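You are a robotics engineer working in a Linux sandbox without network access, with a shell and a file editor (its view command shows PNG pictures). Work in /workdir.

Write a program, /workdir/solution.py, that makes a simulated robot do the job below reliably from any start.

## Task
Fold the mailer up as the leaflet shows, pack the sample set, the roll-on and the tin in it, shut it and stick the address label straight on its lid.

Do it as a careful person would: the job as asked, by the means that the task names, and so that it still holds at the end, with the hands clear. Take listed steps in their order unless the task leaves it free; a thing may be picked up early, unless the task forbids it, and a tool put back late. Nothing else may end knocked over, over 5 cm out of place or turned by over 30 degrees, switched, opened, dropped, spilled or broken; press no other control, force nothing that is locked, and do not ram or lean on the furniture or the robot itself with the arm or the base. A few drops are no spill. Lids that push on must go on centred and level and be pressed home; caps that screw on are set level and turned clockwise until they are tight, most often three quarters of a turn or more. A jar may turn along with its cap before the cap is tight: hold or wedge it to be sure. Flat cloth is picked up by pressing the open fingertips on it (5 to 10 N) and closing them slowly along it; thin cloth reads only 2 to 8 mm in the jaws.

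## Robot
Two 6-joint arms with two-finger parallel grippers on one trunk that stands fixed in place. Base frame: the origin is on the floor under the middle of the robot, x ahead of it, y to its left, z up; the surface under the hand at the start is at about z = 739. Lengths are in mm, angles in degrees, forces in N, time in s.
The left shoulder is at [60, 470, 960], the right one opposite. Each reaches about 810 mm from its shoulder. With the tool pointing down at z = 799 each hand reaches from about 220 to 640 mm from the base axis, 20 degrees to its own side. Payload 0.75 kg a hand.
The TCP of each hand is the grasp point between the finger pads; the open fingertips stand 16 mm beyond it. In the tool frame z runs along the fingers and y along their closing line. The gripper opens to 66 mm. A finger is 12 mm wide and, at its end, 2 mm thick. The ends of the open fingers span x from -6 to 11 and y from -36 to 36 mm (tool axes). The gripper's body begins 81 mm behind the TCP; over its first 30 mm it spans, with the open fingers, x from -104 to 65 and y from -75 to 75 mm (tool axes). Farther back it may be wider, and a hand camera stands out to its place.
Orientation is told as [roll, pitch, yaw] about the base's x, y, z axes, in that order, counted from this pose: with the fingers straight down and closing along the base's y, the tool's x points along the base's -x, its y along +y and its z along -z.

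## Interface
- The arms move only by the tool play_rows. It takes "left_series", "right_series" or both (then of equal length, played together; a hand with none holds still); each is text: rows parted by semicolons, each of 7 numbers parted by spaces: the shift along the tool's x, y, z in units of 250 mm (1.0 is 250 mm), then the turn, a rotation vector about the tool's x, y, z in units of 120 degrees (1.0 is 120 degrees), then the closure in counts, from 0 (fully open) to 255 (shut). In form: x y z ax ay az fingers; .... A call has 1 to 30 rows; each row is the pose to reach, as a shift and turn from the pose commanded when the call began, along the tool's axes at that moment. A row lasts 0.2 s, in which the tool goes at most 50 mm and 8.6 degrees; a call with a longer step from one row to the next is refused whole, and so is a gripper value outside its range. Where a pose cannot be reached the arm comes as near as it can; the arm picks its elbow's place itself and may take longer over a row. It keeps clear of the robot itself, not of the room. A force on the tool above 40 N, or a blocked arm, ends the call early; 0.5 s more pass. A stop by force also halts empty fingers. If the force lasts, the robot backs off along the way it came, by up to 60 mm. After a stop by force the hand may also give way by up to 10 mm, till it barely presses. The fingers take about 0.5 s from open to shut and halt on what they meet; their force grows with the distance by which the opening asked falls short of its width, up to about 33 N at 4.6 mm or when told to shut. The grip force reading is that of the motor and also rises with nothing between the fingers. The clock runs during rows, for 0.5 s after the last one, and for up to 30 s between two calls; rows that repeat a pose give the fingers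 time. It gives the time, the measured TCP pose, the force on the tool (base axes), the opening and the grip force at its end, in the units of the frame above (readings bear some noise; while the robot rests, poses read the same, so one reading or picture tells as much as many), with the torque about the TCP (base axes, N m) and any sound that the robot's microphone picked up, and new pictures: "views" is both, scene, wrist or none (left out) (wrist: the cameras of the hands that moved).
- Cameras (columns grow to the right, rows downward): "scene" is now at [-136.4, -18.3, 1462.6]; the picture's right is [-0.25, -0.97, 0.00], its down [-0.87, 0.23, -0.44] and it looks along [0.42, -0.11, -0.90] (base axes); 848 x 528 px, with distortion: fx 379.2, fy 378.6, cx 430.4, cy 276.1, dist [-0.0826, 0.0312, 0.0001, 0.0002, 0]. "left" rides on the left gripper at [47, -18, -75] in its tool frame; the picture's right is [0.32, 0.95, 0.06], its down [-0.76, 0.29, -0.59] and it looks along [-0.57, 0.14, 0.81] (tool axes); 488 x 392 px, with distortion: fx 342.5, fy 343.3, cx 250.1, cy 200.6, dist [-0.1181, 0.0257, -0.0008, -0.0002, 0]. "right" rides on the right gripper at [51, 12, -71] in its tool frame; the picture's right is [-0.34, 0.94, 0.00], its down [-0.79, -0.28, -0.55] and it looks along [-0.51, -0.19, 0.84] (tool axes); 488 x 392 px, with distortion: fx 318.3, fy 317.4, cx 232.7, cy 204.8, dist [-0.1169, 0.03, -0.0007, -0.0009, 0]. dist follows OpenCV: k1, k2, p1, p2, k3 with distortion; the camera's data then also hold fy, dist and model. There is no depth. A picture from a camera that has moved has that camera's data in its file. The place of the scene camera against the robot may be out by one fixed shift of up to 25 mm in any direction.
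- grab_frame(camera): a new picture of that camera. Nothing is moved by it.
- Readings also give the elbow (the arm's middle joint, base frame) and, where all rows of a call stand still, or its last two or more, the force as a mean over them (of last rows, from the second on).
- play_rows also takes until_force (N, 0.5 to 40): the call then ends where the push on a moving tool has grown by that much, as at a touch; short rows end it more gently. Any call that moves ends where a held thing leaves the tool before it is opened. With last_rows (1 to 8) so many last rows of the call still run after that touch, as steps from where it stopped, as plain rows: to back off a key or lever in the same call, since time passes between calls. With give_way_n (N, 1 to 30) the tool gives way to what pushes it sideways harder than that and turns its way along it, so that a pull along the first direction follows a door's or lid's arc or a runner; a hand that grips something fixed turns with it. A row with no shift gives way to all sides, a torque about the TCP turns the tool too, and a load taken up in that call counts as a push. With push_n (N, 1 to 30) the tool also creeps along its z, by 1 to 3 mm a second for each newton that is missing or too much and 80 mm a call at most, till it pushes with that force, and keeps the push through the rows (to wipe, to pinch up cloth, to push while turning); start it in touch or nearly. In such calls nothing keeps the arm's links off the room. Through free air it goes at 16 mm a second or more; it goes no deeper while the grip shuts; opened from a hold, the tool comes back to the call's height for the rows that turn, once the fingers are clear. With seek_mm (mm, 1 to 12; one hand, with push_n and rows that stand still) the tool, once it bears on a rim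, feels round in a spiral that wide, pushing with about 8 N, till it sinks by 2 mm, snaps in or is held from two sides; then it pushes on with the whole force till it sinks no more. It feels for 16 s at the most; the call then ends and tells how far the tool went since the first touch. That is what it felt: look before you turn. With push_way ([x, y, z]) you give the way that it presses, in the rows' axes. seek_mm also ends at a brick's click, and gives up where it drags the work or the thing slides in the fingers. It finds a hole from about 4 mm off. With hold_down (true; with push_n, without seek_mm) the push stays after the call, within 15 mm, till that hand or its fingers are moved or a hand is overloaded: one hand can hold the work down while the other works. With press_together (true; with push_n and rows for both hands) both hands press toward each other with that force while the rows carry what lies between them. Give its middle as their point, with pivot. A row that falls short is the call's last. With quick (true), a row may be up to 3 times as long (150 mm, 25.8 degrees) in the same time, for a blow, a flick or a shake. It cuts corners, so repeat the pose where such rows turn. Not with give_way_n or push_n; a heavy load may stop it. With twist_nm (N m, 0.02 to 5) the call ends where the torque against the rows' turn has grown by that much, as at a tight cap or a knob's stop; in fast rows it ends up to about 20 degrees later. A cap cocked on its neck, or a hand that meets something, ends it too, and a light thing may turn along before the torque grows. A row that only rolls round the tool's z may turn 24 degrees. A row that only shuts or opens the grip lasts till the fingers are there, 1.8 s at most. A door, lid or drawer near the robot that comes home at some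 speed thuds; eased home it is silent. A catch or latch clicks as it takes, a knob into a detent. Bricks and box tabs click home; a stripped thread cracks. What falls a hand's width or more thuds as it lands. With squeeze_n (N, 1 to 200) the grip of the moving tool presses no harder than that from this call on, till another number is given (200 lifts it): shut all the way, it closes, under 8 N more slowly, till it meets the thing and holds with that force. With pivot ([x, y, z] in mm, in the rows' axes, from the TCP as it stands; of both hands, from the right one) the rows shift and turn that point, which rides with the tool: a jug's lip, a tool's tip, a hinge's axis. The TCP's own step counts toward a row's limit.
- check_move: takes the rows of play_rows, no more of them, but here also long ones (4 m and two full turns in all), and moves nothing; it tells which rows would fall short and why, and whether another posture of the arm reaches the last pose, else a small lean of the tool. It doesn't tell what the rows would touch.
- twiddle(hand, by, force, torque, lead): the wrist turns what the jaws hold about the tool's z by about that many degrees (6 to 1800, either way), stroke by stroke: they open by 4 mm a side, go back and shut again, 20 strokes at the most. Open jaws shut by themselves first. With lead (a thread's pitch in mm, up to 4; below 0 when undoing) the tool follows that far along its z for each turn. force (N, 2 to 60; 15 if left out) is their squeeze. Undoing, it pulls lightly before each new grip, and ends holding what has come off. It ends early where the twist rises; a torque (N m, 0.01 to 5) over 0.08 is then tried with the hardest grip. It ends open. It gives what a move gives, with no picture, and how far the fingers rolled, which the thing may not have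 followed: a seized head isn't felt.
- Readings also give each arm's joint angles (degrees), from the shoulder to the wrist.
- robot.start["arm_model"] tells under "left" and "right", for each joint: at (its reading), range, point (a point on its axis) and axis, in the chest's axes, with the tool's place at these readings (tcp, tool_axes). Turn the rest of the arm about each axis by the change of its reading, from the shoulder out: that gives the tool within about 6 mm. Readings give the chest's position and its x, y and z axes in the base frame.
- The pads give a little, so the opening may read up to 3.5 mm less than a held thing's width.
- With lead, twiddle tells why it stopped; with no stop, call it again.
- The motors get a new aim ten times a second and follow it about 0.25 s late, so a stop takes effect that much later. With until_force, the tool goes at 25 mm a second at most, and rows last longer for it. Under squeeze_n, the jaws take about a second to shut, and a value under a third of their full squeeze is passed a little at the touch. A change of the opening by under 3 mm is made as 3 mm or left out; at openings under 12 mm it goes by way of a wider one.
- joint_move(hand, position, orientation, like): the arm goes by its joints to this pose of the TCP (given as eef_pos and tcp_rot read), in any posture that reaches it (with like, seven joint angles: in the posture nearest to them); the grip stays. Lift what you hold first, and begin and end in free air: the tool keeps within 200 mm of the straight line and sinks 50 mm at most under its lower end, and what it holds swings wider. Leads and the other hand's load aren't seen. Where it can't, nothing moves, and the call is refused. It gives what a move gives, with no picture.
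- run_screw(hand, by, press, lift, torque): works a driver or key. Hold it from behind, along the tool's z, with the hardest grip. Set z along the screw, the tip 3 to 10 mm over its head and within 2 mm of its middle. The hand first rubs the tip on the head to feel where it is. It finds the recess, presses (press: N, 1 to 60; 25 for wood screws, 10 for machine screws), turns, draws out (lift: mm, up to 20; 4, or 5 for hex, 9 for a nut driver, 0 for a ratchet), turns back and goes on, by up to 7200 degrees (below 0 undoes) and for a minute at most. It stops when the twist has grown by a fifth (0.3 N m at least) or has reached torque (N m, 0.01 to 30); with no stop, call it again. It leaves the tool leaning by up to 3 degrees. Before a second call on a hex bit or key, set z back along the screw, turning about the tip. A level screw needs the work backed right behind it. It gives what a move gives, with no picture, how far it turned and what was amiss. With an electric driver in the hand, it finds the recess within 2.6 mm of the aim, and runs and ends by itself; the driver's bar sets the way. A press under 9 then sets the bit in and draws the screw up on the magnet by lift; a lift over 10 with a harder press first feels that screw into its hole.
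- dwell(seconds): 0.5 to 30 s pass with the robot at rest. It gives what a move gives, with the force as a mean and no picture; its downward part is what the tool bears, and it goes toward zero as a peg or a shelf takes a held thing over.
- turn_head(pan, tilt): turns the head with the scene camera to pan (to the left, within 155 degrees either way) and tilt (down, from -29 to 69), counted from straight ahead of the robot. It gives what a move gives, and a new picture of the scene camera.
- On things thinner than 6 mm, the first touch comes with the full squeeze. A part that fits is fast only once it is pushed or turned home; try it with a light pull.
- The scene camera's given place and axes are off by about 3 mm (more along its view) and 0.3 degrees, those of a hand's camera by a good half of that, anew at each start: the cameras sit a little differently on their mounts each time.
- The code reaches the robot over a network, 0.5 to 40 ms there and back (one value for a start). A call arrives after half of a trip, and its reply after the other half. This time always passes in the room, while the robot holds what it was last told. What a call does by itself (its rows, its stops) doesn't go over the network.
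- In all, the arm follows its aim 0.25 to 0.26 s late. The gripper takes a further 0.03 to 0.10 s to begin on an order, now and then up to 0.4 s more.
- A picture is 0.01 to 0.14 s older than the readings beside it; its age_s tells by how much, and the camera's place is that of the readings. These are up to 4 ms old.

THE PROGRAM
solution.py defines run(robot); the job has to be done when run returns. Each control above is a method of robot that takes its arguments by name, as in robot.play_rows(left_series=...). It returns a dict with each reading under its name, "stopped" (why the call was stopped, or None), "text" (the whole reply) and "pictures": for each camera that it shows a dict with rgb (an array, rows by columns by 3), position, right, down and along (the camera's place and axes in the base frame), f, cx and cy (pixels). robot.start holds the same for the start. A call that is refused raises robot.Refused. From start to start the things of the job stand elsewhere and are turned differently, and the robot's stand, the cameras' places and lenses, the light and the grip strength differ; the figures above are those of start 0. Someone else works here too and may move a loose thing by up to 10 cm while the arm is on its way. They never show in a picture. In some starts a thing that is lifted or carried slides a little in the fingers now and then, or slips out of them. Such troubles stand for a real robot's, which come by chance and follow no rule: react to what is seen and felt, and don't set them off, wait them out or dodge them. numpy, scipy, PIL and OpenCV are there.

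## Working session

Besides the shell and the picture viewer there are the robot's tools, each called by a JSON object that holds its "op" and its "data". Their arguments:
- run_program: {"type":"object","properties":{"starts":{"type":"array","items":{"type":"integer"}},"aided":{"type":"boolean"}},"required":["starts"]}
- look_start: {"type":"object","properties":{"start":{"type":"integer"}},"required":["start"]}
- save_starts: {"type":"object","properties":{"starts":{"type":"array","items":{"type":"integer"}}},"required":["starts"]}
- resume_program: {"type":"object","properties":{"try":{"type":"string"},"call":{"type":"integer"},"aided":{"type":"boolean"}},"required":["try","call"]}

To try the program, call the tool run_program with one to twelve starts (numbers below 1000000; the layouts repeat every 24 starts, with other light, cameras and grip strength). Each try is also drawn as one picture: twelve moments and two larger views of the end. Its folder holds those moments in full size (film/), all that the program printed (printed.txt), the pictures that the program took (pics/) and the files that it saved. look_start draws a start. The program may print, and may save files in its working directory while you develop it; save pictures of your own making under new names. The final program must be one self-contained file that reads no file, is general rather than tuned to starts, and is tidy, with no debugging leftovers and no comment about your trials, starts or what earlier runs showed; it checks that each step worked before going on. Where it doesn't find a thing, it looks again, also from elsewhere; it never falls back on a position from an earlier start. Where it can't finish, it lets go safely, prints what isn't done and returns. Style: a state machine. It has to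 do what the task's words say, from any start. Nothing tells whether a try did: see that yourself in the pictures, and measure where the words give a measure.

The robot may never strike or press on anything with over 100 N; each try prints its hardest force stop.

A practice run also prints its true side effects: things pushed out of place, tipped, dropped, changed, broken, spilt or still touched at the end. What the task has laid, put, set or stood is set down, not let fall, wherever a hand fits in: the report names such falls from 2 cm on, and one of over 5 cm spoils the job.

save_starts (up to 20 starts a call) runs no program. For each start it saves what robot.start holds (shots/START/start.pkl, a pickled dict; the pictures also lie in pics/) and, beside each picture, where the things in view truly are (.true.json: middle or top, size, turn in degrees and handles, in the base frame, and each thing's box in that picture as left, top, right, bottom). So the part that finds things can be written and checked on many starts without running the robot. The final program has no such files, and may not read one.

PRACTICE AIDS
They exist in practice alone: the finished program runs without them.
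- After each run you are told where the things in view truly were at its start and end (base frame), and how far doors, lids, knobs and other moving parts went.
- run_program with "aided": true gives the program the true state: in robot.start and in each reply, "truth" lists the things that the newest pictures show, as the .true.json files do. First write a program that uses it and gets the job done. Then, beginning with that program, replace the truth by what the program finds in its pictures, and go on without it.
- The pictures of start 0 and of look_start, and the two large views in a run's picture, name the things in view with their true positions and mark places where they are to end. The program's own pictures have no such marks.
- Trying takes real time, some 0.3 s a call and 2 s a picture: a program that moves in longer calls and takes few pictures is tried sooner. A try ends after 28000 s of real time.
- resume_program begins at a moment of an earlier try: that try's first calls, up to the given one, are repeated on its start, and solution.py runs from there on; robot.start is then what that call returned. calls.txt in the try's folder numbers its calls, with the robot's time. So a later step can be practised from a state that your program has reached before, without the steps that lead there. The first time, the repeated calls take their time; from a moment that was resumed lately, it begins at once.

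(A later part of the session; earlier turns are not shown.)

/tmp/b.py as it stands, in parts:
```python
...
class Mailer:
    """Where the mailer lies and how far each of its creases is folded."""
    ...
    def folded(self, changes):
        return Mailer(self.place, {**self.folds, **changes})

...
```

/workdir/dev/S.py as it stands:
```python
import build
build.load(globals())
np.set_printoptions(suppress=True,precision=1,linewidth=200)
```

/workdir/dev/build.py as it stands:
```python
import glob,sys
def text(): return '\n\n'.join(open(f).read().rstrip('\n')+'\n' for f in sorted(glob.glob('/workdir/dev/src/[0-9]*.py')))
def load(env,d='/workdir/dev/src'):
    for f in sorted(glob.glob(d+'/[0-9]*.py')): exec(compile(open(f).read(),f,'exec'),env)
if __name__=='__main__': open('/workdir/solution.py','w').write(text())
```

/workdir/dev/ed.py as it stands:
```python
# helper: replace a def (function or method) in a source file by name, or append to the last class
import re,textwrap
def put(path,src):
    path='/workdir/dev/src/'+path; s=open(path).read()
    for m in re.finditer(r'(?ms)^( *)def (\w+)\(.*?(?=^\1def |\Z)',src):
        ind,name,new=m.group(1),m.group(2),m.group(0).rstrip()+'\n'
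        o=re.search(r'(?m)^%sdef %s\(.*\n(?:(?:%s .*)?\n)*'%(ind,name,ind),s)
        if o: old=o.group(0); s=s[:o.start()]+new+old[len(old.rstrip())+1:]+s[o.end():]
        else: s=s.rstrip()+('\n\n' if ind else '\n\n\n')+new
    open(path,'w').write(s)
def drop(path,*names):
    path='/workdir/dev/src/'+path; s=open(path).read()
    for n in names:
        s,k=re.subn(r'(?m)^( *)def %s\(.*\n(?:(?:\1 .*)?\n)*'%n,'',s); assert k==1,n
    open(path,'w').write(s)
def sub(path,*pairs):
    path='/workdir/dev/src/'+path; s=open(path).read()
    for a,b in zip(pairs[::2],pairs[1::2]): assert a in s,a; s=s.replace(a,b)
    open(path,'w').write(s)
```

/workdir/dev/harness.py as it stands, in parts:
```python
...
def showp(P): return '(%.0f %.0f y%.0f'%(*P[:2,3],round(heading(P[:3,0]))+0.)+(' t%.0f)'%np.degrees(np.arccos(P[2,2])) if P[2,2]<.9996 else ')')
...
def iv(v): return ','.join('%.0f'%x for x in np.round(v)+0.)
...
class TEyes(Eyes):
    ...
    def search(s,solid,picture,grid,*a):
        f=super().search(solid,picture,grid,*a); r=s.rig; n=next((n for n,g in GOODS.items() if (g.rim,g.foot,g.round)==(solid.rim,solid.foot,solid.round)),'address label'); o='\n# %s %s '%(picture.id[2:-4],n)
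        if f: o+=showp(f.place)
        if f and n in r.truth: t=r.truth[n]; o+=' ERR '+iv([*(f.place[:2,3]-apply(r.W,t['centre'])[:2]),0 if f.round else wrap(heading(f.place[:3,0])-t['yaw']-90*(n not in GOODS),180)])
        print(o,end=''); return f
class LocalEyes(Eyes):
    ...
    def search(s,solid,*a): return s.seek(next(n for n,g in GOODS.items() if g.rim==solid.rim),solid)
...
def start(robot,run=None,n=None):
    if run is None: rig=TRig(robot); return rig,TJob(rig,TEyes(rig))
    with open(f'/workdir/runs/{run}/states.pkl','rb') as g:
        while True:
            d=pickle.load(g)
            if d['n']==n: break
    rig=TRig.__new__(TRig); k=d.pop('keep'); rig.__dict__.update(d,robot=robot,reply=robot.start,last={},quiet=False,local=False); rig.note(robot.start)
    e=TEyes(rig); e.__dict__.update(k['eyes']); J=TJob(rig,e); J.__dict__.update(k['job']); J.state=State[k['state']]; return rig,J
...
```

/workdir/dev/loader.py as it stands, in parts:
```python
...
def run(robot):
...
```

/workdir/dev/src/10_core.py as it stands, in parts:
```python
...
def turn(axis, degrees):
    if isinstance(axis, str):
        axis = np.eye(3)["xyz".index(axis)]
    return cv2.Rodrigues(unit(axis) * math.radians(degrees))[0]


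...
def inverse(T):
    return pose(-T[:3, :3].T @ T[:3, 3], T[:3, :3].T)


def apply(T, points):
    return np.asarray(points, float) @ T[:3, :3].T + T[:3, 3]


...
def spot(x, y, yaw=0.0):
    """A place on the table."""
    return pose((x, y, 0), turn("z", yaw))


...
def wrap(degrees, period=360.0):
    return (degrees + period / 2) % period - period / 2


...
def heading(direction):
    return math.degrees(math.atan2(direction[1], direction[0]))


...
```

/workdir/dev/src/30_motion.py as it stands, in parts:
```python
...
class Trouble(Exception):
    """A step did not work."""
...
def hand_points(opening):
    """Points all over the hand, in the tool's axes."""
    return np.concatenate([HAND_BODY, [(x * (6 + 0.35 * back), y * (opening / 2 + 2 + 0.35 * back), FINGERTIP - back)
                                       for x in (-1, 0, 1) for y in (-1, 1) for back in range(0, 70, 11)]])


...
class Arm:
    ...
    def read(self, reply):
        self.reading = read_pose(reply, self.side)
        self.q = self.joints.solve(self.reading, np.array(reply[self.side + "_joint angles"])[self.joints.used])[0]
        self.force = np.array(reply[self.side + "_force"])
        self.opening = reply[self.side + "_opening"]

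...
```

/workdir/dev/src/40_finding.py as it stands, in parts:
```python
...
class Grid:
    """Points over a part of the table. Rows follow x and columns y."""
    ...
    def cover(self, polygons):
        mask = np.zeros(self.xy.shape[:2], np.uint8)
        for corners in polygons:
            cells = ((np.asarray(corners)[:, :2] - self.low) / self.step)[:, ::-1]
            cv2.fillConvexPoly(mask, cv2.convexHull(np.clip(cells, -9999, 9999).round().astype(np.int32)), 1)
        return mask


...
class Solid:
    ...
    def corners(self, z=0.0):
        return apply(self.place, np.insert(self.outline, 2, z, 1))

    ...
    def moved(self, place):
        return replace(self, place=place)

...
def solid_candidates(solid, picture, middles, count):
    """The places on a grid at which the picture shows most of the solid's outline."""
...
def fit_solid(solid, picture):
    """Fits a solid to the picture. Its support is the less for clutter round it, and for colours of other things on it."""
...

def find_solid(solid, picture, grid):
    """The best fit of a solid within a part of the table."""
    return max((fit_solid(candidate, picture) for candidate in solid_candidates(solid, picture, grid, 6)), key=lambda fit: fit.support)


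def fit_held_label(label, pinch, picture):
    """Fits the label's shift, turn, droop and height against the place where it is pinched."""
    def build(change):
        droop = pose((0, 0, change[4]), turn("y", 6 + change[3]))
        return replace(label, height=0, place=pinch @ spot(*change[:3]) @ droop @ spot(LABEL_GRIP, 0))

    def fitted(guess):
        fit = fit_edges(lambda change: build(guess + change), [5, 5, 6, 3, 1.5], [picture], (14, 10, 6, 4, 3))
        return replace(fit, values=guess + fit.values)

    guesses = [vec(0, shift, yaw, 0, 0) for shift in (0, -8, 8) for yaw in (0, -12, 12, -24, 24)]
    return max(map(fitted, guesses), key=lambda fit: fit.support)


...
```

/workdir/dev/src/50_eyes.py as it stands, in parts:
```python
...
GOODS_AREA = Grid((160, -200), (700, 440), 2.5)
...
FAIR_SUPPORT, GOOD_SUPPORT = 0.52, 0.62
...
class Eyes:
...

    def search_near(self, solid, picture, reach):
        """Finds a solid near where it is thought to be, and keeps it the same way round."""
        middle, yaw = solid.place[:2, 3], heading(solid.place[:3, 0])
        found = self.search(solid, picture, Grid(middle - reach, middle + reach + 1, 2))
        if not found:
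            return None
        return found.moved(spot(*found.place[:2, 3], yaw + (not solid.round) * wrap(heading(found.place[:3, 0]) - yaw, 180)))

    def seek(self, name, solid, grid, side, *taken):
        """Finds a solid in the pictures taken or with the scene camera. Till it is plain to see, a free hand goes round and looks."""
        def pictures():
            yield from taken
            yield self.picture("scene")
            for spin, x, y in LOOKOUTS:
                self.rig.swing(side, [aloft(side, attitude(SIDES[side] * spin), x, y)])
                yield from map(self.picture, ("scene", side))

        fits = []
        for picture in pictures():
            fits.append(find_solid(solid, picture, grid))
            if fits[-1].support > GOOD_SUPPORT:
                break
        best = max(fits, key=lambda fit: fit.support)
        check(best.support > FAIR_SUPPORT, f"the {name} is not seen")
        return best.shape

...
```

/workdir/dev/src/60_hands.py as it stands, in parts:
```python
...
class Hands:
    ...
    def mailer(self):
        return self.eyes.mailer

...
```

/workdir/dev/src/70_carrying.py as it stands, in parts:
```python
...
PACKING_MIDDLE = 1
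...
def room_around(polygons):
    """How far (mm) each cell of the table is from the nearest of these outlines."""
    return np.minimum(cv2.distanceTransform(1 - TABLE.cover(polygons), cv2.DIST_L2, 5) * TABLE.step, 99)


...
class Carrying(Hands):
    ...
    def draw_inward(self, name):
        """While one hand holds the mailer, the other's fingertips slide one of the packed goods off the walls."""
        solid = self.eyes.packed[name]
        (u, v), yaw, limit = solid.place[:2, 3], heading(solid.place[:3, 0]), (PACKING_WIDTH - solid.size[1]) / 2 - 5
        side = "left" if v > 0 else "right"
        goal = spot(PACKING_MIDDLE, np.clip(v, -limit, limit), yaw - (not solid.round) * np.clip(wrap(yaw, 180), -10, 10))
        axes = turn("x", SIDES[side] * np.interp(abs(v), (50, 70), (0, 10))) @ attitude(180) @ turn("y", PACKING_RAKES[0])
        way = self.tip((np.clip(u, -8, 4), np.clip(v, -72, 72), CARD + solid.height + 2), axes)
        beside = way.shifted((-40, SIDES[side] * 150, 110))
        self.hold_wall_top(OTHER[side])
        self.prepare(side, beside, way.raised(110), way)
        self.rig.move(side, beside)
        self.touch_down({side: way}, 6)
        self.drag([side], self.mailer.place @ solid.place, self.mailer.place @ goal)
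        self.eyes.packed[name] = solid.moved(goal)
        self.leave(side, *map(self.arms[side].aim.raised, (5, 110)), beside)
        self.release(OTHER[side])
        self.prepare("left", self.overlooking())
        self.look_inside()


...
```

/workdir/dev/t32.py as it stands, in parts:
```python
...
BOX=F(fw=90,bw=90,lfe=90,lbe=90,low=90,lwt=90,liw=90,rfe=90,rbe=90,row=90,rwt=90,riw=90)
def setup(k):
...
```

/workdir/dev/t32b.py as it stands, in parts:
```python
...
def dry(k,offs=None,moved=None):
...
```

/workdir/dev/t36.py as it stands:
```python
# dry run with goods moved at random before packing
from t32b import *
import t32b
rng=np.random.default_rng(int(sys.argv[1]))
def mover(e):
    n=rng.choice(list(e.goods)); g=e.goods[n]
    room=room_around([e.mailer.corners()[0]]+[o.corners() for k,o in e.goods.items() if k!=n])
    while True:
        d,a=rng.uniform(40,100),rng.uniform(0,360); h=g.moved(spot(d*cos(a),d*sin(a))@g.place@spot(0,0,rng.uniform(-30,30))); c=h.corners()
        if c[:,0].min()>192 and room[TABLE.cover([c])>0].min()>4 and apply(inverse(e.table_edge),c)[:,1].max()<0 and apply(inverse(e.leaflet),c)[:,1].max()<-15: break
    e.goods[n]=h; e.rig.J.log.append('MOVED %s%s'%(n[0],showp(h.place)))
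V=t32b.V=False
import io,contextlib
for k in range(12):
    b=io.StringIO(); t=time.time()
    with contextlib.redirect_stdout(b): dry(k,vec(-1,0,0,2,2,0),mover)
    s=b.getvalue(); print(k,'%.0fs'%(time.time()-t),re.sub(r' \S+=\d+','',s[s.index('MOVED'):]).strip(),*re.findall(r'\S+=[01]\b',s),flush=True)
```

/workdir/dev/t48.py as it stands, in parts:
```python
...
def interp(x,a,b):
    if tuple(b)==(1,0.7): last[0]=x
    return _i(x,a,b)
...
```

```bash
cd /workdir/dev; grep -n "\.search(" src/*.py harness.py; cat > e_.py <<'EOF'
from ed import *
drop('50_eyes.py','search')
put('50_eyes.py','''
    def search_near(self, solid, picture, reach):
        """Finds a solid near where it is thought to be, and keeps it the same way round."""
        middle, yaw = solid.place[:2, 3], heading(solid.place[:3, 0])
        fit = best_fit([fit_solid(solid, picture), find_solid(solid, picture, Grid(middle - reach, middle + reach + 1, 2))])
        if fit.support < FAIR_SUPPORT:
            return None
        place = fit.shape.place
        return fit.shape.moved(spot(*place[:2, 3], yaw + (not solid.round) * wrap(heading(place[:3, 0]) - yaw, 180)))

    def review_goods(self):
        """Looks whether any of the goods on the table lies elsewhere by now."""
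        picture = self.picture("scene")
        for name, solid in self.goods.items():
            if not self.search_near(solid, picture, 12):
                fit = find_solid(solid, picture, GOODS_AREA)
                self.goods[name] = fit.shape if fit.support > GOOD_SUPPORT else solid
''')
sub('50_eyes.py','best = max(fits, key=lambda fit: fit.support)','best = best_fit(fits)')
sub('40_finding.py','''def find_solid(solid''','''def best_fit(fits):
    return max(fits, key=lambda fit: fit.support)


def find_solid(solid''','''max((fit_solid(candidate, picture) for candidate in solid_candidates(solid, picture, grid, 6)), key=lambda fit: fit.support)''','''best_fit(fit_solid(candidate, picture) for candidate in solid_candidates(solid, picture, grid, 6))''','max(map(fitted, guesses), key=lambda fit: fit.support)','best_fit(map(fitted, guesses))')
EOF
python3 e_.py; grep -n "search\b" src/*.py harness.py; cat harness.py | head -150
```

```text
src/15_pictures.py:129:        found, clear = np.hstack([sighting.search(reach) for sighting in sightings])
src/15_pictures.py:146:    return sum(np.sum(Sighting(shape, picture).search(reach(picture))[1] - 0.4) for picture in pictures)
src/30_motion.py:242:        row = re.search(r"stopped in row (\d+)", stopped)
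src/50_eyes.py:100:        found = self.search(solid, picture, Grid(middle - reach, middle + reach + 1, 2))
src/50_eyes.py:142:                self.goods[name] = self.search(solid, picture, GOODS_AREA, GOOD_SUPPORT) or solid
harness.py:86:        f=super().search(solid,picture,grid,*a); r=s.rig; n=next((n for n,g in GOODS.items() if (g.rim,g.foot,g.round)==(solid.rim,solid.foot,solid.round)),'address label'); o='\n# %s %s '%(picture.id[2:-4],n)
src/15_pictures.py:99:    def search(self, reach):
src/15_pictures.py:129:        found, clear = np.hstack([sighting.search(reach) for sighting in sightings])
src/15_pictures.py:146:    return sum(np.sum(Sighting(shape, picture).search(reach(picture))[1] - 0.4) for picture in pictures)
src/30_motion.py:242:        row = re.search(r"stopped in row (\d+)", stopped)
harness.py:85:    def search(s,solid,picture,grid,*a):
harness.py:86:        f=super().search(solid,picture,grid,*a); r=s.rig; n=next((n for n,g in GOODS.items() if (g.rim,g.foot,g.round)==(solid.rim,solid.foot,solid.round)),'address label'); o='\n# %s %s '%(picture.id[2:-4],n)
harness.py:95:    def search(s,solid,*a): return s.seek(next(n for n,g in GOODS.items() if g.rim==solid.rim),solid)
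# tracing and truth stand-ins (development only)
from S import *
import sys, pickle, time
def short(n): return ''.join(w[0] for w in n.split()) if ' ' in n else n
def showp(P): return '(%.0f %.0f y%.0f'%(*P[:2,3],round(heading(P[:3,0]))+0.)+(' t%.0f)'%np.degrees(np.arccos(P[2,2])) if P[2,2]<.9996 else ')')
def show(M): return showp(M.place)+' '+' '.join('%s:%.0f'%(short(n),a) for n,a in M.folds.items() if abs(a)>1.5)
def iv(v): return ','.join('%.0f'%x for x in np.round(v)+0.)
def caller(skip=('30_motion','harness')):
    f=sys._getframe(1)
    while f.f_back and (any(s in f.f_code.co_filename for s in skip) or f.f_code.co_name in('each','<lambda>','<listcomp>','<dictcomp>','approach','leave','prepare')): f=f.f_back
    return '%s:%d'%(f.f_code.co_name,f.f_lineno)
class TRig(Rig):
    def __init__(s,robot):
        s.n=0; s.truth={}; s.tz=None; s.last={}; s.quiet=False; s.local=type(robot).__name__=='Fake'; s.W=np.eye(4); super().__init__(robot); s.note(robot.start)
    def note(s,r):
        for t in r.get('truth',[]): s.truth[t['name']]=dict(t,n=s.n)
        if s.tz is None and 'mailer' in s.truth: s.tz=s.truth['mailer']['centre'][2]-1.5
    def real(s):
        if s.local: return s.robot.mailer()
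        m=s.truth['mailer']; M=Mailer(s.W@pose(vec(*m['centre'])-(0,0,s.tz+1.5),turn('z',m['yaw']+90)@turn('x',m['tilt'])))
        for n,t in s.truth.items():
            if 'now' in t and n[7:] in PANELS: M.folds[n[7:]]=t['now']
        return M
    keep=None; was={}
    def call(s,c,**a):
        if not s.local:
            with open('states.pkl','ab') as g: pickle.dump(dict(n=s.n,arms=s.arms,truth=s.truth,tz=s.tz,W=s.W,clicks=s.clicks,keep=s.keep() if s.keep else None),g)
        try: r=super().call(c,**a)
        except Refusal as e: print('\n   REFUSED',caller(),str(e)[:200],end=''); raise
        s.n+=1; s.note(r); s.t=r.get("time_s",getattr(s,"t",0))
        if s.quiet and not r.get('stopped') or c=='grab_frame' or c=='dwell' and a['seconds']<1 and not r.get('heard'): return r
        o='  %d %.0fs %s'%(s.n,r.get('time_s',0),caller()); M=s.real() if s.local or 'mailer' in s.truth else None
        if M is not None:
            now={'place':showp(M.place),**{short(n):'%s:%.0f'%(short(n),round(v)+0.) for n,v in M.folds.items()}}
            for n in (*GOODS,'address label'):
                if n in s.truth: t=s.truth[n]; now[n]='%s(%s y%.0f t%.0f)'%(n[:4],iv(apply(s.W,t['centre'])-(0,0,s.tz)),t['yaw'],t['tilt'])
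            o+=' '+' '.join(v for k,v in now.items() if s.last.get(k,k+':0')!=v); s.last=now
        if s.local: o+=' | '+' '.join('%s=%.0f'%kv for kv in s.robot.touch.items() if kv[1]>.05 and not abs(kv[1]-s.was.get(kv[0],0))<.35*kv[1]); s.was=dict(s.robot.touch); o=o+' '+r['text']; s.robot.touch={}
        else:
            ex={k:r[k] for k in r if not k.startswith(('left_','right_','chest','head','time','text','truth','pictures','stops','stopped')) and 'allow a turn' not in k}
            if ex: o+=' '+str(ex)
        if r.get('stopped'): o+=' (left tool)' if 'left the tool' in r['stopped'] else ' STOPPED '+r['stopped'][:90]
        if c=='joint_move': o+=' q '+iv(s.arms[a['hand']].q)
        print('\n'+o,end=''); return r
    split=0; after=None
    def move_both(s,paths,*a,**k):
        n=max(map(len,paths.values()))
        if s.split and n>s.split+1:
            for i in range(0,n,s.split):
                s.move_both({h:p[i:i+s.split] or p[-1:] for h,p in paths.items()},*a,**k)
                if s.after: s.after(list(paths)[0])
            return
        try: super().move_both(paths,*a,**k)
        finally:
            if not s.quiet:
                for h in paths: arm=s.arms[h]; print(' [%s lag %s F %s o%.0f]'%(h[0].upper(),iv(arm.lag),iv(arm.force),arm.opening),end='')
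def flatten(M): return M.moved(spot(*M.place[:2,3],heading(M.place[:3,0])))
class TEyes(Eyes):
    cheat=True
    def picture(s,camera):
        P=super().picture(camera); r=s.rig; d=dict(r.reply['pictures'][camera]); d['rgb']=cv2.imencode('.png',d['rgb'])[1]; P.id='k_%03d_%s.pkl'%(r.n,camera)
        pickle.dump(dict(pic=d,T=P.T,cam=camera,truth=dict(r.truth),W=r.W,tz=r.tz,by=caller(('30_motion','harness','50_eyes')),mailer=(s.mailer.place,s.mailer.folds),arms={h:dict(pose=a.pose,q=a.q,opening=a.opening,points=apply(a.footing,a.joints.forward(a.q+a.offsets)[1])) for h,a in r.arms.items()}),open(P.id,'wb'))
        s.ids=getattr(s,'ids',[])+[P.id]; return P
    def calibrate_arms(s):
        s.rig.quiet=True
        try: super().calibrate_arms()
        finally: s.rig.quiet=False
    def sight_blank(s,side):
        r=super().sight_blank(side); print('\n# sights',side,len(r),end=''); s.gauge=True; return r
    def observe(s,side=None,*loose):
        r=s.rig; prior=s.mailer; s.ids=[]; n0=r.n
        if getattr(s,'gauge',0) and 'mailer' in r.truth: r.W=np.eye(4); r.W=pose((*(prior.place-r.real().place)[:2,3],0)); s.gauge=False; print('\n# gauge',iv(r.W[:2,3]),end='')
        t=time.process_time()
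        try: M=super().observe(side,*loose)
        finally:
            T=r.real() if 'mailer' in r.truth else None; fresh=[n for n in PANELS if r.truth.get('mailer '+n,{}).get('n',-1)>n0]; by=caller(('30_motion','harness','50_eyes'))
            with open('obs.pkl','ab') as g: pickle.dump(dict(n=r.n,by=by,ids=s.ids,prior=(prior.place,prior.folds),loose=loose,true=T and (T.place,T.folds),fresh=fresh),g)
        o='\n# %d %s'%(r.n,by)
        if T:
            d=inverse(T.place)@M.place; o+=' '+showp(T.place)+' '+' '.join('%s:%.0f'%(short(n),T.folds[n]) for n in PANELS if n in loose or n in fresh and abs(T.folds[n]-prior.folds[n])>4)
            o+=' ERR '+iv([*d[:2,3],heading(d[:3,0])])+' '+' '.join('%s%+.0f'%(short(n),M.folds[n]-T.folds[n]) for n in fresh if abs(M.folds[n]-T.folds[n])>5)
            if s.cheat: s.mailer=flatten(T).folded({n:prior.folds[n] for n in PANELS if n not in fresh})
        else: o+=' '+showp(M.place)+' '+' '.join('%s:%.0f'%(short(n),M.folds[n]) for n in PANELS if n in loose or abs(M.folds[n]-prior.folds[n])>4)
        print(o,end=''); return s.mailer
    def search(s,solid,picture,grid,*a):
        f=super().search(solid,picture,grid,*a); r=s.rig; n=next((n for n,g in GOODS.items() if (g.rim,g.foot,g.round)==(solid.rim,solid.foot,solid.round)),'address label'); o='\n# %s %s '%(picture.id[2:-4],n)
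        if f: o+=showp(f.place)
        if f and n in r.truth: t=r.truth[n]; o+=' ERR '+iv([*(f.place[:2,3]-apply(r.W,t['centre'])[:2]),0 if f.round else wrap(heading(f.place[:3,0])-t['yaw']-90*(n not in GOODS),180)])
        print(o,end=''); return f
class LocalEyes(Eyes):
    def picture(s,c): return type('P',(),dict(T=np.eye(4)))
    def observe(s,*a): s.mailer=flatten(s.rig.real()); return s.mailer
    def seek(s,name,solid,*a):
        b=s.rig.robot.d.body(name); return replace(solid,place=spot(*b.xpos[:2]*1000,heading(b.xmat.reshape(3,3)[:,0])))
    def search(s,solid,*a): return s.seek(next(n for n,g in GOODS.items() if g.rim==solid.rim),solid)
class TJob(Job):
    until=None
    def step(s):
        if s.state.name==s.until: s.state=State.DONE; return
        s.rig.keep=lambda:dict(eyes={k:v for k,v in s.eyes.__dict__.items() if k!='rig'},state=s.state.name,job={k:v for k,v in s.__dict__.items() if k not in('rig','eyes','state','failures','visits','until') and not isinstance(v,Hands)})
        print('\n## %d %.0fs %s '%(s.rig.n,getattr(s.rig,"t",0),s.state.name),end=''); super().step()
    def let_go(s,*a): print('#! recover',end=''); super().let_go(*a)
def start(robot,run=None,n=None):
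    if run is None: rig=TRig(robot); return rig,TJob(rig,TEyes(rig))
    with open(f'/workdir/runs/{run}/states.pkl','rb') as g:
        while True:
            d=pickle.load(g)
            if d['n']==n: break
    rig=TRig.__new__(TRig); k=d.pop('keep'); rig.__dict__.update(d,robot=robot,reply=robot.start,last={},quiet=False,local=False); rig.note(robot.start)
    e=TEyes(rig); e.__dict__.update(k['eyes']); J=TJob(rig,e); J.__dict__.update(k['job']); J.state=State[k['state']]; return rig,J
def local(k=0,items=None,**kw):
    import sim,viz
    st,tr,tz=viz.shot(k); L=spot(*tr['address label']['centre'][:2],tr['address label']['yaw']+90); FD=L@spot(43,0)
    its=[(n,(items or {}).get(n[:1],(*tr[n]['centre'][:2],tr[n]['yaw'])),tr[n]['size']) for n in GOODS]
    f=sim.Fake(**{'place':(*tr['mailer']['centre'][:2],tr['mailer']['yaw']+90),'feeder':(*FD[:2,3],heading(FD[:3,0])),'items':its,**kw}); rig=TRig(f)
    for a in rig.arms.values(): a.aim=Way(a.pose,66)
    e=LocalEyes(rig); e.observe(); e.label=replace(LABEL,place=L); e.table_edge,e.leaflet=pickle.load(open('lines.pkl','rb'))[k]
    e.goods={n:e.seek(n,replace(g,size=vec(*tr[n]['size'][:2]))) for n,g in GOODS.items()}
    return f,rig,TJob(rig,e)
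def qrange(f):
    for h in SIDES: q=np.array(f.qlog[h]); print('\n',h,q.min(0).round(),q.max(0).round(),'min|j5|',abs(q[:,4]).min().round(),end='')
def qs(arm,ways,seed=(0,50,0),every=1):
    import copy
    a=copy.copy(arm); a.joints=copy.copy(arm.joints); a.joints.range=arm.joints.range.copy(); a.joints.range[[3,5]]=(-999,999); q=vec(45,35,85,*seed); o=[]
    for i,w in enumerate(ways):
        q,m=a.angles_for(w.pose,q)
        if i%every==0 or i==len(ways)-1: o.append(iv(q)+('!%.0f'%m if m>1 else ''))
    print(arm.side,'  '.join(o))
_c=Arm.commands
def commands(s,ways):
    q=s.q; Q=[]
    for w in ways: q=s.angles_for(w.pose,q)[0]; Q.append(q)
    Q=np.array([s.q]+Q); lo,hi=s.joints.range.T; room=np.minimum(Q-lo,hi-Q).min(0); jump=abs(np.diff(Q,axis=0)).max()
    if room.min()<4 or jump>35: print('\n#! %s %s room j%d %.0f jump %.0f'%(s.side,caller(),room.argmin()+1,room.min(),jump),end='')
    return _c(s,ways)
Arm.commands=commands
```

```bash
cd /workdir/dev; python3 - <<'EOF'
s=open('harness.py').read()
a=s.index("    def search(s,solid,picture,grid,*a):"); b=s.index("class LocalEyes")
s=s[:a]+'''    def tell(s,f,solid,what):
        r=s.rig; n=next((n for n,g in GOODS.items() if (g.rim,g.foot,g.round)==(solid.rim,solid.foot,solid.round)),'address label'); o='\\n# %s %s '%(what,n)
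        if f: o+=showp(f.place)
        if f and n in r.truth: t=r.truth[n]; o+=' ERR '+iv([*(f.place[:2,3]-apply(r.W,t['centre'])[:2]),0 if f.round else wrap(heading(f.place[:3,0])-t['yaw']-90*(n not in GOODS),180)])
        print(o,end=''); return f
    def search_near(s,solid,picture,reach): return s.tell(super().search_near(solid,picture,reach),solid,picture.id[2:-4])
    def seek(s,name,solid,*a): return s.tell(super().seek(name,solid,*a),solid,'seek')
'''+s[b:]
s=s.replace("def search(s,solid,*a): return s.seek","def search_near(s,solid,*a): return s.seek")
open('harness.py','w').write(s)
EOF
cat > t50.py <<'EOF'
# dry run of draw_inward
from t32b import *
def armgap(rig):
    P={}
    for h,a in rig.arms.items(): P[h]=apply(a.aim.pose,hand_points(a.aim.opening))
    return np.linalg.norm(P['left'][:,None]-P['right'][None],axis=2).min()
for place in (PACKING_PLACE,spot(395,0,6),spot(363,-15,-6)):
  for n,u,v,yaw in (('roll-on',0,72,5),('roll-on',0,-72,-8),('sample set',2,60,0),('sample set',2,-60,0),('tin',-30,0,0),('tin',10,-62,0),('roll-on',-9,0,0),('roll-on',-9,-1,0)):
    J=setup(0); rig=J.rig; rig.__class__=Dry; rig.J=J; rig.near={}; rig.t=rig.tc=0; rig.w=0; e=J.eyes; C=J.carrying
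    e.look_inside=lambda:None; e.mailer=Mailer(place).folded(BOX); e.packed={n:e.goods[n].moved(spot(u,v,yaw))}; e.goods={}
    g=[]; mb=rig.move_both
    def mv(paths,*a,**k):
        for i in range(max(map(len,paths.values()))): mb({h:[p[min(i,len(p)-1)]] for h,p in paths.items()},*a,**k); g.append(armgap(rig))
    rig.move_both=mv
    try: C.draw_inward(n); o='ok'
    except Trouble as t: o=str(t)
    print(showp(place),n,u,v,o,'armgap %.0f'%min(g),*('%s/%s=%.0f'%(*k,d) for k,d in rig.near.items() if not k[0].startswith(('release',))))
EOF
python3 t50.py
```

```text
(379 -7 y0) roll-on 0 72 ok armgap 23 mv:13/rwt=2 mv:13/row=4 mv:13/riw=4 mv:13/rfe=6 mv:13/liw=5
(379 -7 y0) roll-on 0 -72 ok armgap 24 mv:13/lwt=2 mv:13/low=4 mv:13/liw=4 mv:13/lfe=6 mv:13/riw=5
(379 -7 y0) sample set 2 60 ok armgap 18 mv:13/rwt=2 mv:13/row=4 mv:13/riw=4 mv:13/rfe=6
(379 -7 y0) sample set 2 -60 ok armgap 18 mv:13/lwt=2 mv:13/low=4 mv:13/liw=4 mv:13/lfe=6
(379 -7 y0) tin -30 0 ok armgap 3 mv:13/lwt=2 mv:13/low=4 mv:13/liw=4 mv:13/lfe=6 mv:13/lid=0 mv:13/tf=0
(379 -7 y0) tin 10 -62 ok armgap 18 mv:13/lwt=2 mv:13/low=4 mv:13/liw=4 mv:13/lfe=6
(379 -7 y0) roll-on -9 0 ok armgap 3 mv:13/lwt=2 mv:13/low=4 mv:13/liw=4 mv:13/lfe=6
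(379 -7 y0) roll-on -9 -1 ok armgap 4 mv:13/lwt=2 mv:13/low=4 mv:13/liw=4 mv:13/lfe=6
(395 0 y6) roll-on 0 72 ok armgap 23 mv:13/rwt=2 mv:13/row=4 mv:13/riw=4 mv:13/rfe=6 mv:13/liw=5
(395 0 y6) roll-on 0 -72 ok armgap 24 mv:13/lwt=2 mv:13/low=4 mv:13/liw=4 mv:13/lfe=6 mv:13/riw=5
(395 0 y6) sample set 2 60 ok armgap 18 mv:13/rwt=2 mv:13/row=4 mv:13/riw=4 mv:13/rfe=6
(395 0 y6) sample set 2 -60 ok armgap 18 mv:13/lwt=2 mv:13/low=4 mv:13/liw=4 mv:13/lfe=6
(395 0 y6) tin -30 0 ok armgap 3 mv:13/lwt=2 mv:13/low=4 mv:13/liw=4 mv:13/lfe=6 mv:13/lid=0 mv:13/tf=0
(395 0 y6) tin 10 -62 ok armgap 18 mv:13/lwt=2 mv:13/low=4 mv:13/liw=4 mv:13/lfe=6
(395 0 y6) roll-on -9 0 ok armgap 3 mv:13/lwt=2 mv:13/low=4 mv:13/liw=4 mv:13/lfe=6
(395 0 y6) roll-on -9 -1 ok armgap 4 mv:13/lwt=2 mv:13/low=4 mv:13/liw=4 mv:13/lfe=6
(363 -15 y-6) roll-on 0 72 ok armgap 23 mv:13/rwt=2 mv:13/row=4 mv:13/riw=4 mv:13/rfe=6 mv:13/liw=5
(363 -15 y-6) roll-on 0 -72 ok armgap 24 mv:13/lwt=2 mv:13/low=4 mv:13/liw=4 mv:13/lfe=6 mv:13/riw=5
(363 -15 y-6) sample set 2 60 ok armgap 18 mv:13/rwt=2 mv:13/row=4 mv:13/riw=4 mv:13/rfe=6
(363 -15 y-6) sample set 2 -60 ok armgap 18 mv:13/lwt=2 mv:13/low=4 mv:13/liw=4 mv:13/lfe=6
(363 -15 y-6) tin -30 0 ok armgap 3 mv:13/lwt=2 mv:13/low=4 mv:13/liw=4 mv:13/lfe=6 mv:13/lid=0 mv:13/tf=0
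(363 -15 y-6) tin 10 -62 ok armgap 18 mv:13/lwt=2 mv:13/low=4 mv:13/liw=4 mv:13/lfe=6
(363 -15 y-6) roll-on -9 0 ok armgap 3 mv:13/lwt=2 mv:13/low=4 mv:13/liw=4 mv:13/lfe=6
(363 -15 y-6) roll-on -9 -1 ok armgap 4 mv:13/lwt=2 mv:13/low=4 mv:13/liw=4 mv:13/lfe=6
```

```bash
cd /workdir/dev; cat > e_.py <<'EOF'
from ed import *
sub('70_carrying.py','goal = spot(PACKING_MIDDLE, np.clip(v, -limit, limit),','goal = spot(max(u, solid.size[0] / 2 - 45), np.clip(v, -limit, limit),',
'turn("x", SIDES[side] * np.interp(abs(v), (50, 70), (0, 10)))','turn("x", SIDES[side] * np.interp(abs(v), (0, 50, 70), (-15, 0, 10)))')
EOF
python3 e_.py; python3 t50.py | cut -c1-60 | head -8; grep -n "DECK" src/*.py; sed -i 's/c\[:,0\].min()>192/c[:,0].min()>int(os.environ.get("X",192)) and h.place[0,3]<int(os.environ.get("XM",999))/; s/^import t32b/import t32b,os/' t36.py; (for s in 1 2 3; do X=150 XM=235 timeout 550 python3 t36.py $s > /tmp/o$s.txt 2>&1 & done; wait); cat /tmp/o[123].txt; nproc
```

```text
(379 -7 y0) roll-on 0 72 ok armgap 23 mv:13/rwt=2 mv:13/row=
(379 -7 y0) roll-on 0 -72 ok armgap 24 mv:13/lwt=2 mv:13/low
(379 -7 y0) sample set 2 60 ok armgap 18 mv:13/rwt=2 mv:13/r
(379 -7 y0) sample set 2 -60 ok armgap 18 mv:13/lwt=2 mv:13/
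(379 -7 y0) tin -30 0 ok armgap 8 mv:13/lwt=2 mv:13/low=4 mv
(379 -7 y0) tin 10 -62 ok armgap 18 mv:13/lwt=2 mv:13/low=4 
(379 -7 y0) roll-on -9 0 ok armgap 8 mv:13/lwt=2 mv:13/low=4
(379 -7 y0) roll-on -9 -1 ok armgap 8 mv:13/lwt=2 mv:13/low=
src/10_core.py:21:DECK_CORNER = (190, 600, 840)
src/50_eyes.py:171:        boxes = {"deck": (self.rig.arms["left"].footing, (0, -600, 0), DECK_CORNER),
2
```

```bash
cd /workdir/dev; cat > t36.py <<'EOF'
# dry run with goods moved at random before packing
from t32b import *
import t32b,os
rng=np.random.default_rng(int(sys.argv[1]))
def mover(e):
    for i in range(300):
        n=rng.choice(list(e.goods)); g=e.goods[n]
        d,a=rng.uniform(40,100),rng.uniform(0,360); h=g.moved(spot(d*cos(a),d*sin(a))@g.place@spot(0,0,rng.uniform(-30,30))); c=h.corners()
        if h.place[0,3]>int(os.environ.get("XM",999)) or c[:,0].min()<int(os.environ.get("X",192)): continue
        room=room_around([e.mailer.corners()[0]]+[o.corners() for k,o in e.goods.items() if k!=n])
        if room[TABLE.cover([c])>0].min(initial=99)>4 and apply(inverse(e.table_edge),c)[:,1].max()<0 and apply(inverse(e.leaflet),c)[:,1].max()<-15: break
    else: e.rig.J.log.append('MOVED none'); raise Trouble('-')
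    e.goods[n]=h; e.rig.J.log.append('MOVED %s%s'%(n[0],showp(h.place)))
V=t32b.V=False
import io,contextlib
for k in range(12):
    b=io.StringIO(); t=time.time()
    with contextlib.redirect_stdout(b): dry(k,vec(-1,0,0,2,2,0),mover)
    s=b.getvalue(); print(k,'%.0fs'%(time.time()-t),re.sub(r' \S+=\d+','',s[s.index('MOVED'):]).strip(),*re.findall(r'\S+=[01]\b',s),flush=True)
EOF
(for s in 1 2; do X=150 XM=245 timeout 550 python3 t36.py $s > /tmp/o$s.txt 2>&1 & done; wait); cat /tmp/o[12].txt
```

```text
0 2s MOVED none TROUBLE -
1 4s MOVED t(219 137 y-36)
2 10s MOVED none TROUBLE -
3 3s MOVED none TROUBLE -
4 3s MOVED none TROUBLE -
5 4s MOVED t(224 299 y68)
6 3s MOVED none TROUBLE -
7 2s MOVED none TROUBLE -
8 6s MOVED s(219 260 y103) DRAW r(555 265 y-30) DRAW s(219 260 y103)
9 9s MOVED none TROUBLE -
10 3s MOVED none TROUBLE -
11 7s MOVED none TROUBLE -
0 2s MOVED none TROUBLE -
1 4s MOVED t(240 310 y-63)
2 10s MOVED none TROUBLE -
3 3s MOVED none TROUBLE -
4 3s MOVED none TROUBLE -
5 4s MOVED t(241 280 y117)
6 3s MOVED none TROUBLE -
7 2s MOVED none TROUBLE -
8 5s MOVED s(241 296 y114) DRAW r(555 265 y-30) DRAW s(241 296 y114)
9 8s MOVED none TROUBLE -
10 3s MOVED none TROUBLE -
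11 7s MOVED none TROUBLE -
```

```bash
cd /workdir/dev; cat loader.py S.py; cat > exp.py <<'EOF'
import S,os; S.TRIES=4; TEyes.cheat=False
rig,J=start(robot)
_o=S.overstep
S.overstep=lambda s:_o(s)+(30 if J.visits[State.CLEAR_WALLS]<2 else 0)
J.run(); print('\nEND',J.state)
EOF
cp loader.py ../solution.py
```

```text
import sys, traceback, shutil
sys.path.insert(0,'/workdir/dev')
def run(robot):
    env={'robot':robot}
    out=open('out.txt','w',buffering=1); old=sys.stdout; sys.stdout=out
    src=open('/workdir/dev/exp.py').read(); open('exp.py','w').write(src)
    import build; open('built.py','w').write(build.text())
    try: exec(compile('from harness import *\n'+src,'exp','exec'),env)
    except Exception: traceback.print_exc(file=out)
    try: env["rig"].call("grab_frame",camera="scene")
    except Exception: pass
    sys.stdout=old; out.close()
import build
build.load(globals())
np.set_printoptions(suppress=True,precision=1,linewidth=200)
```

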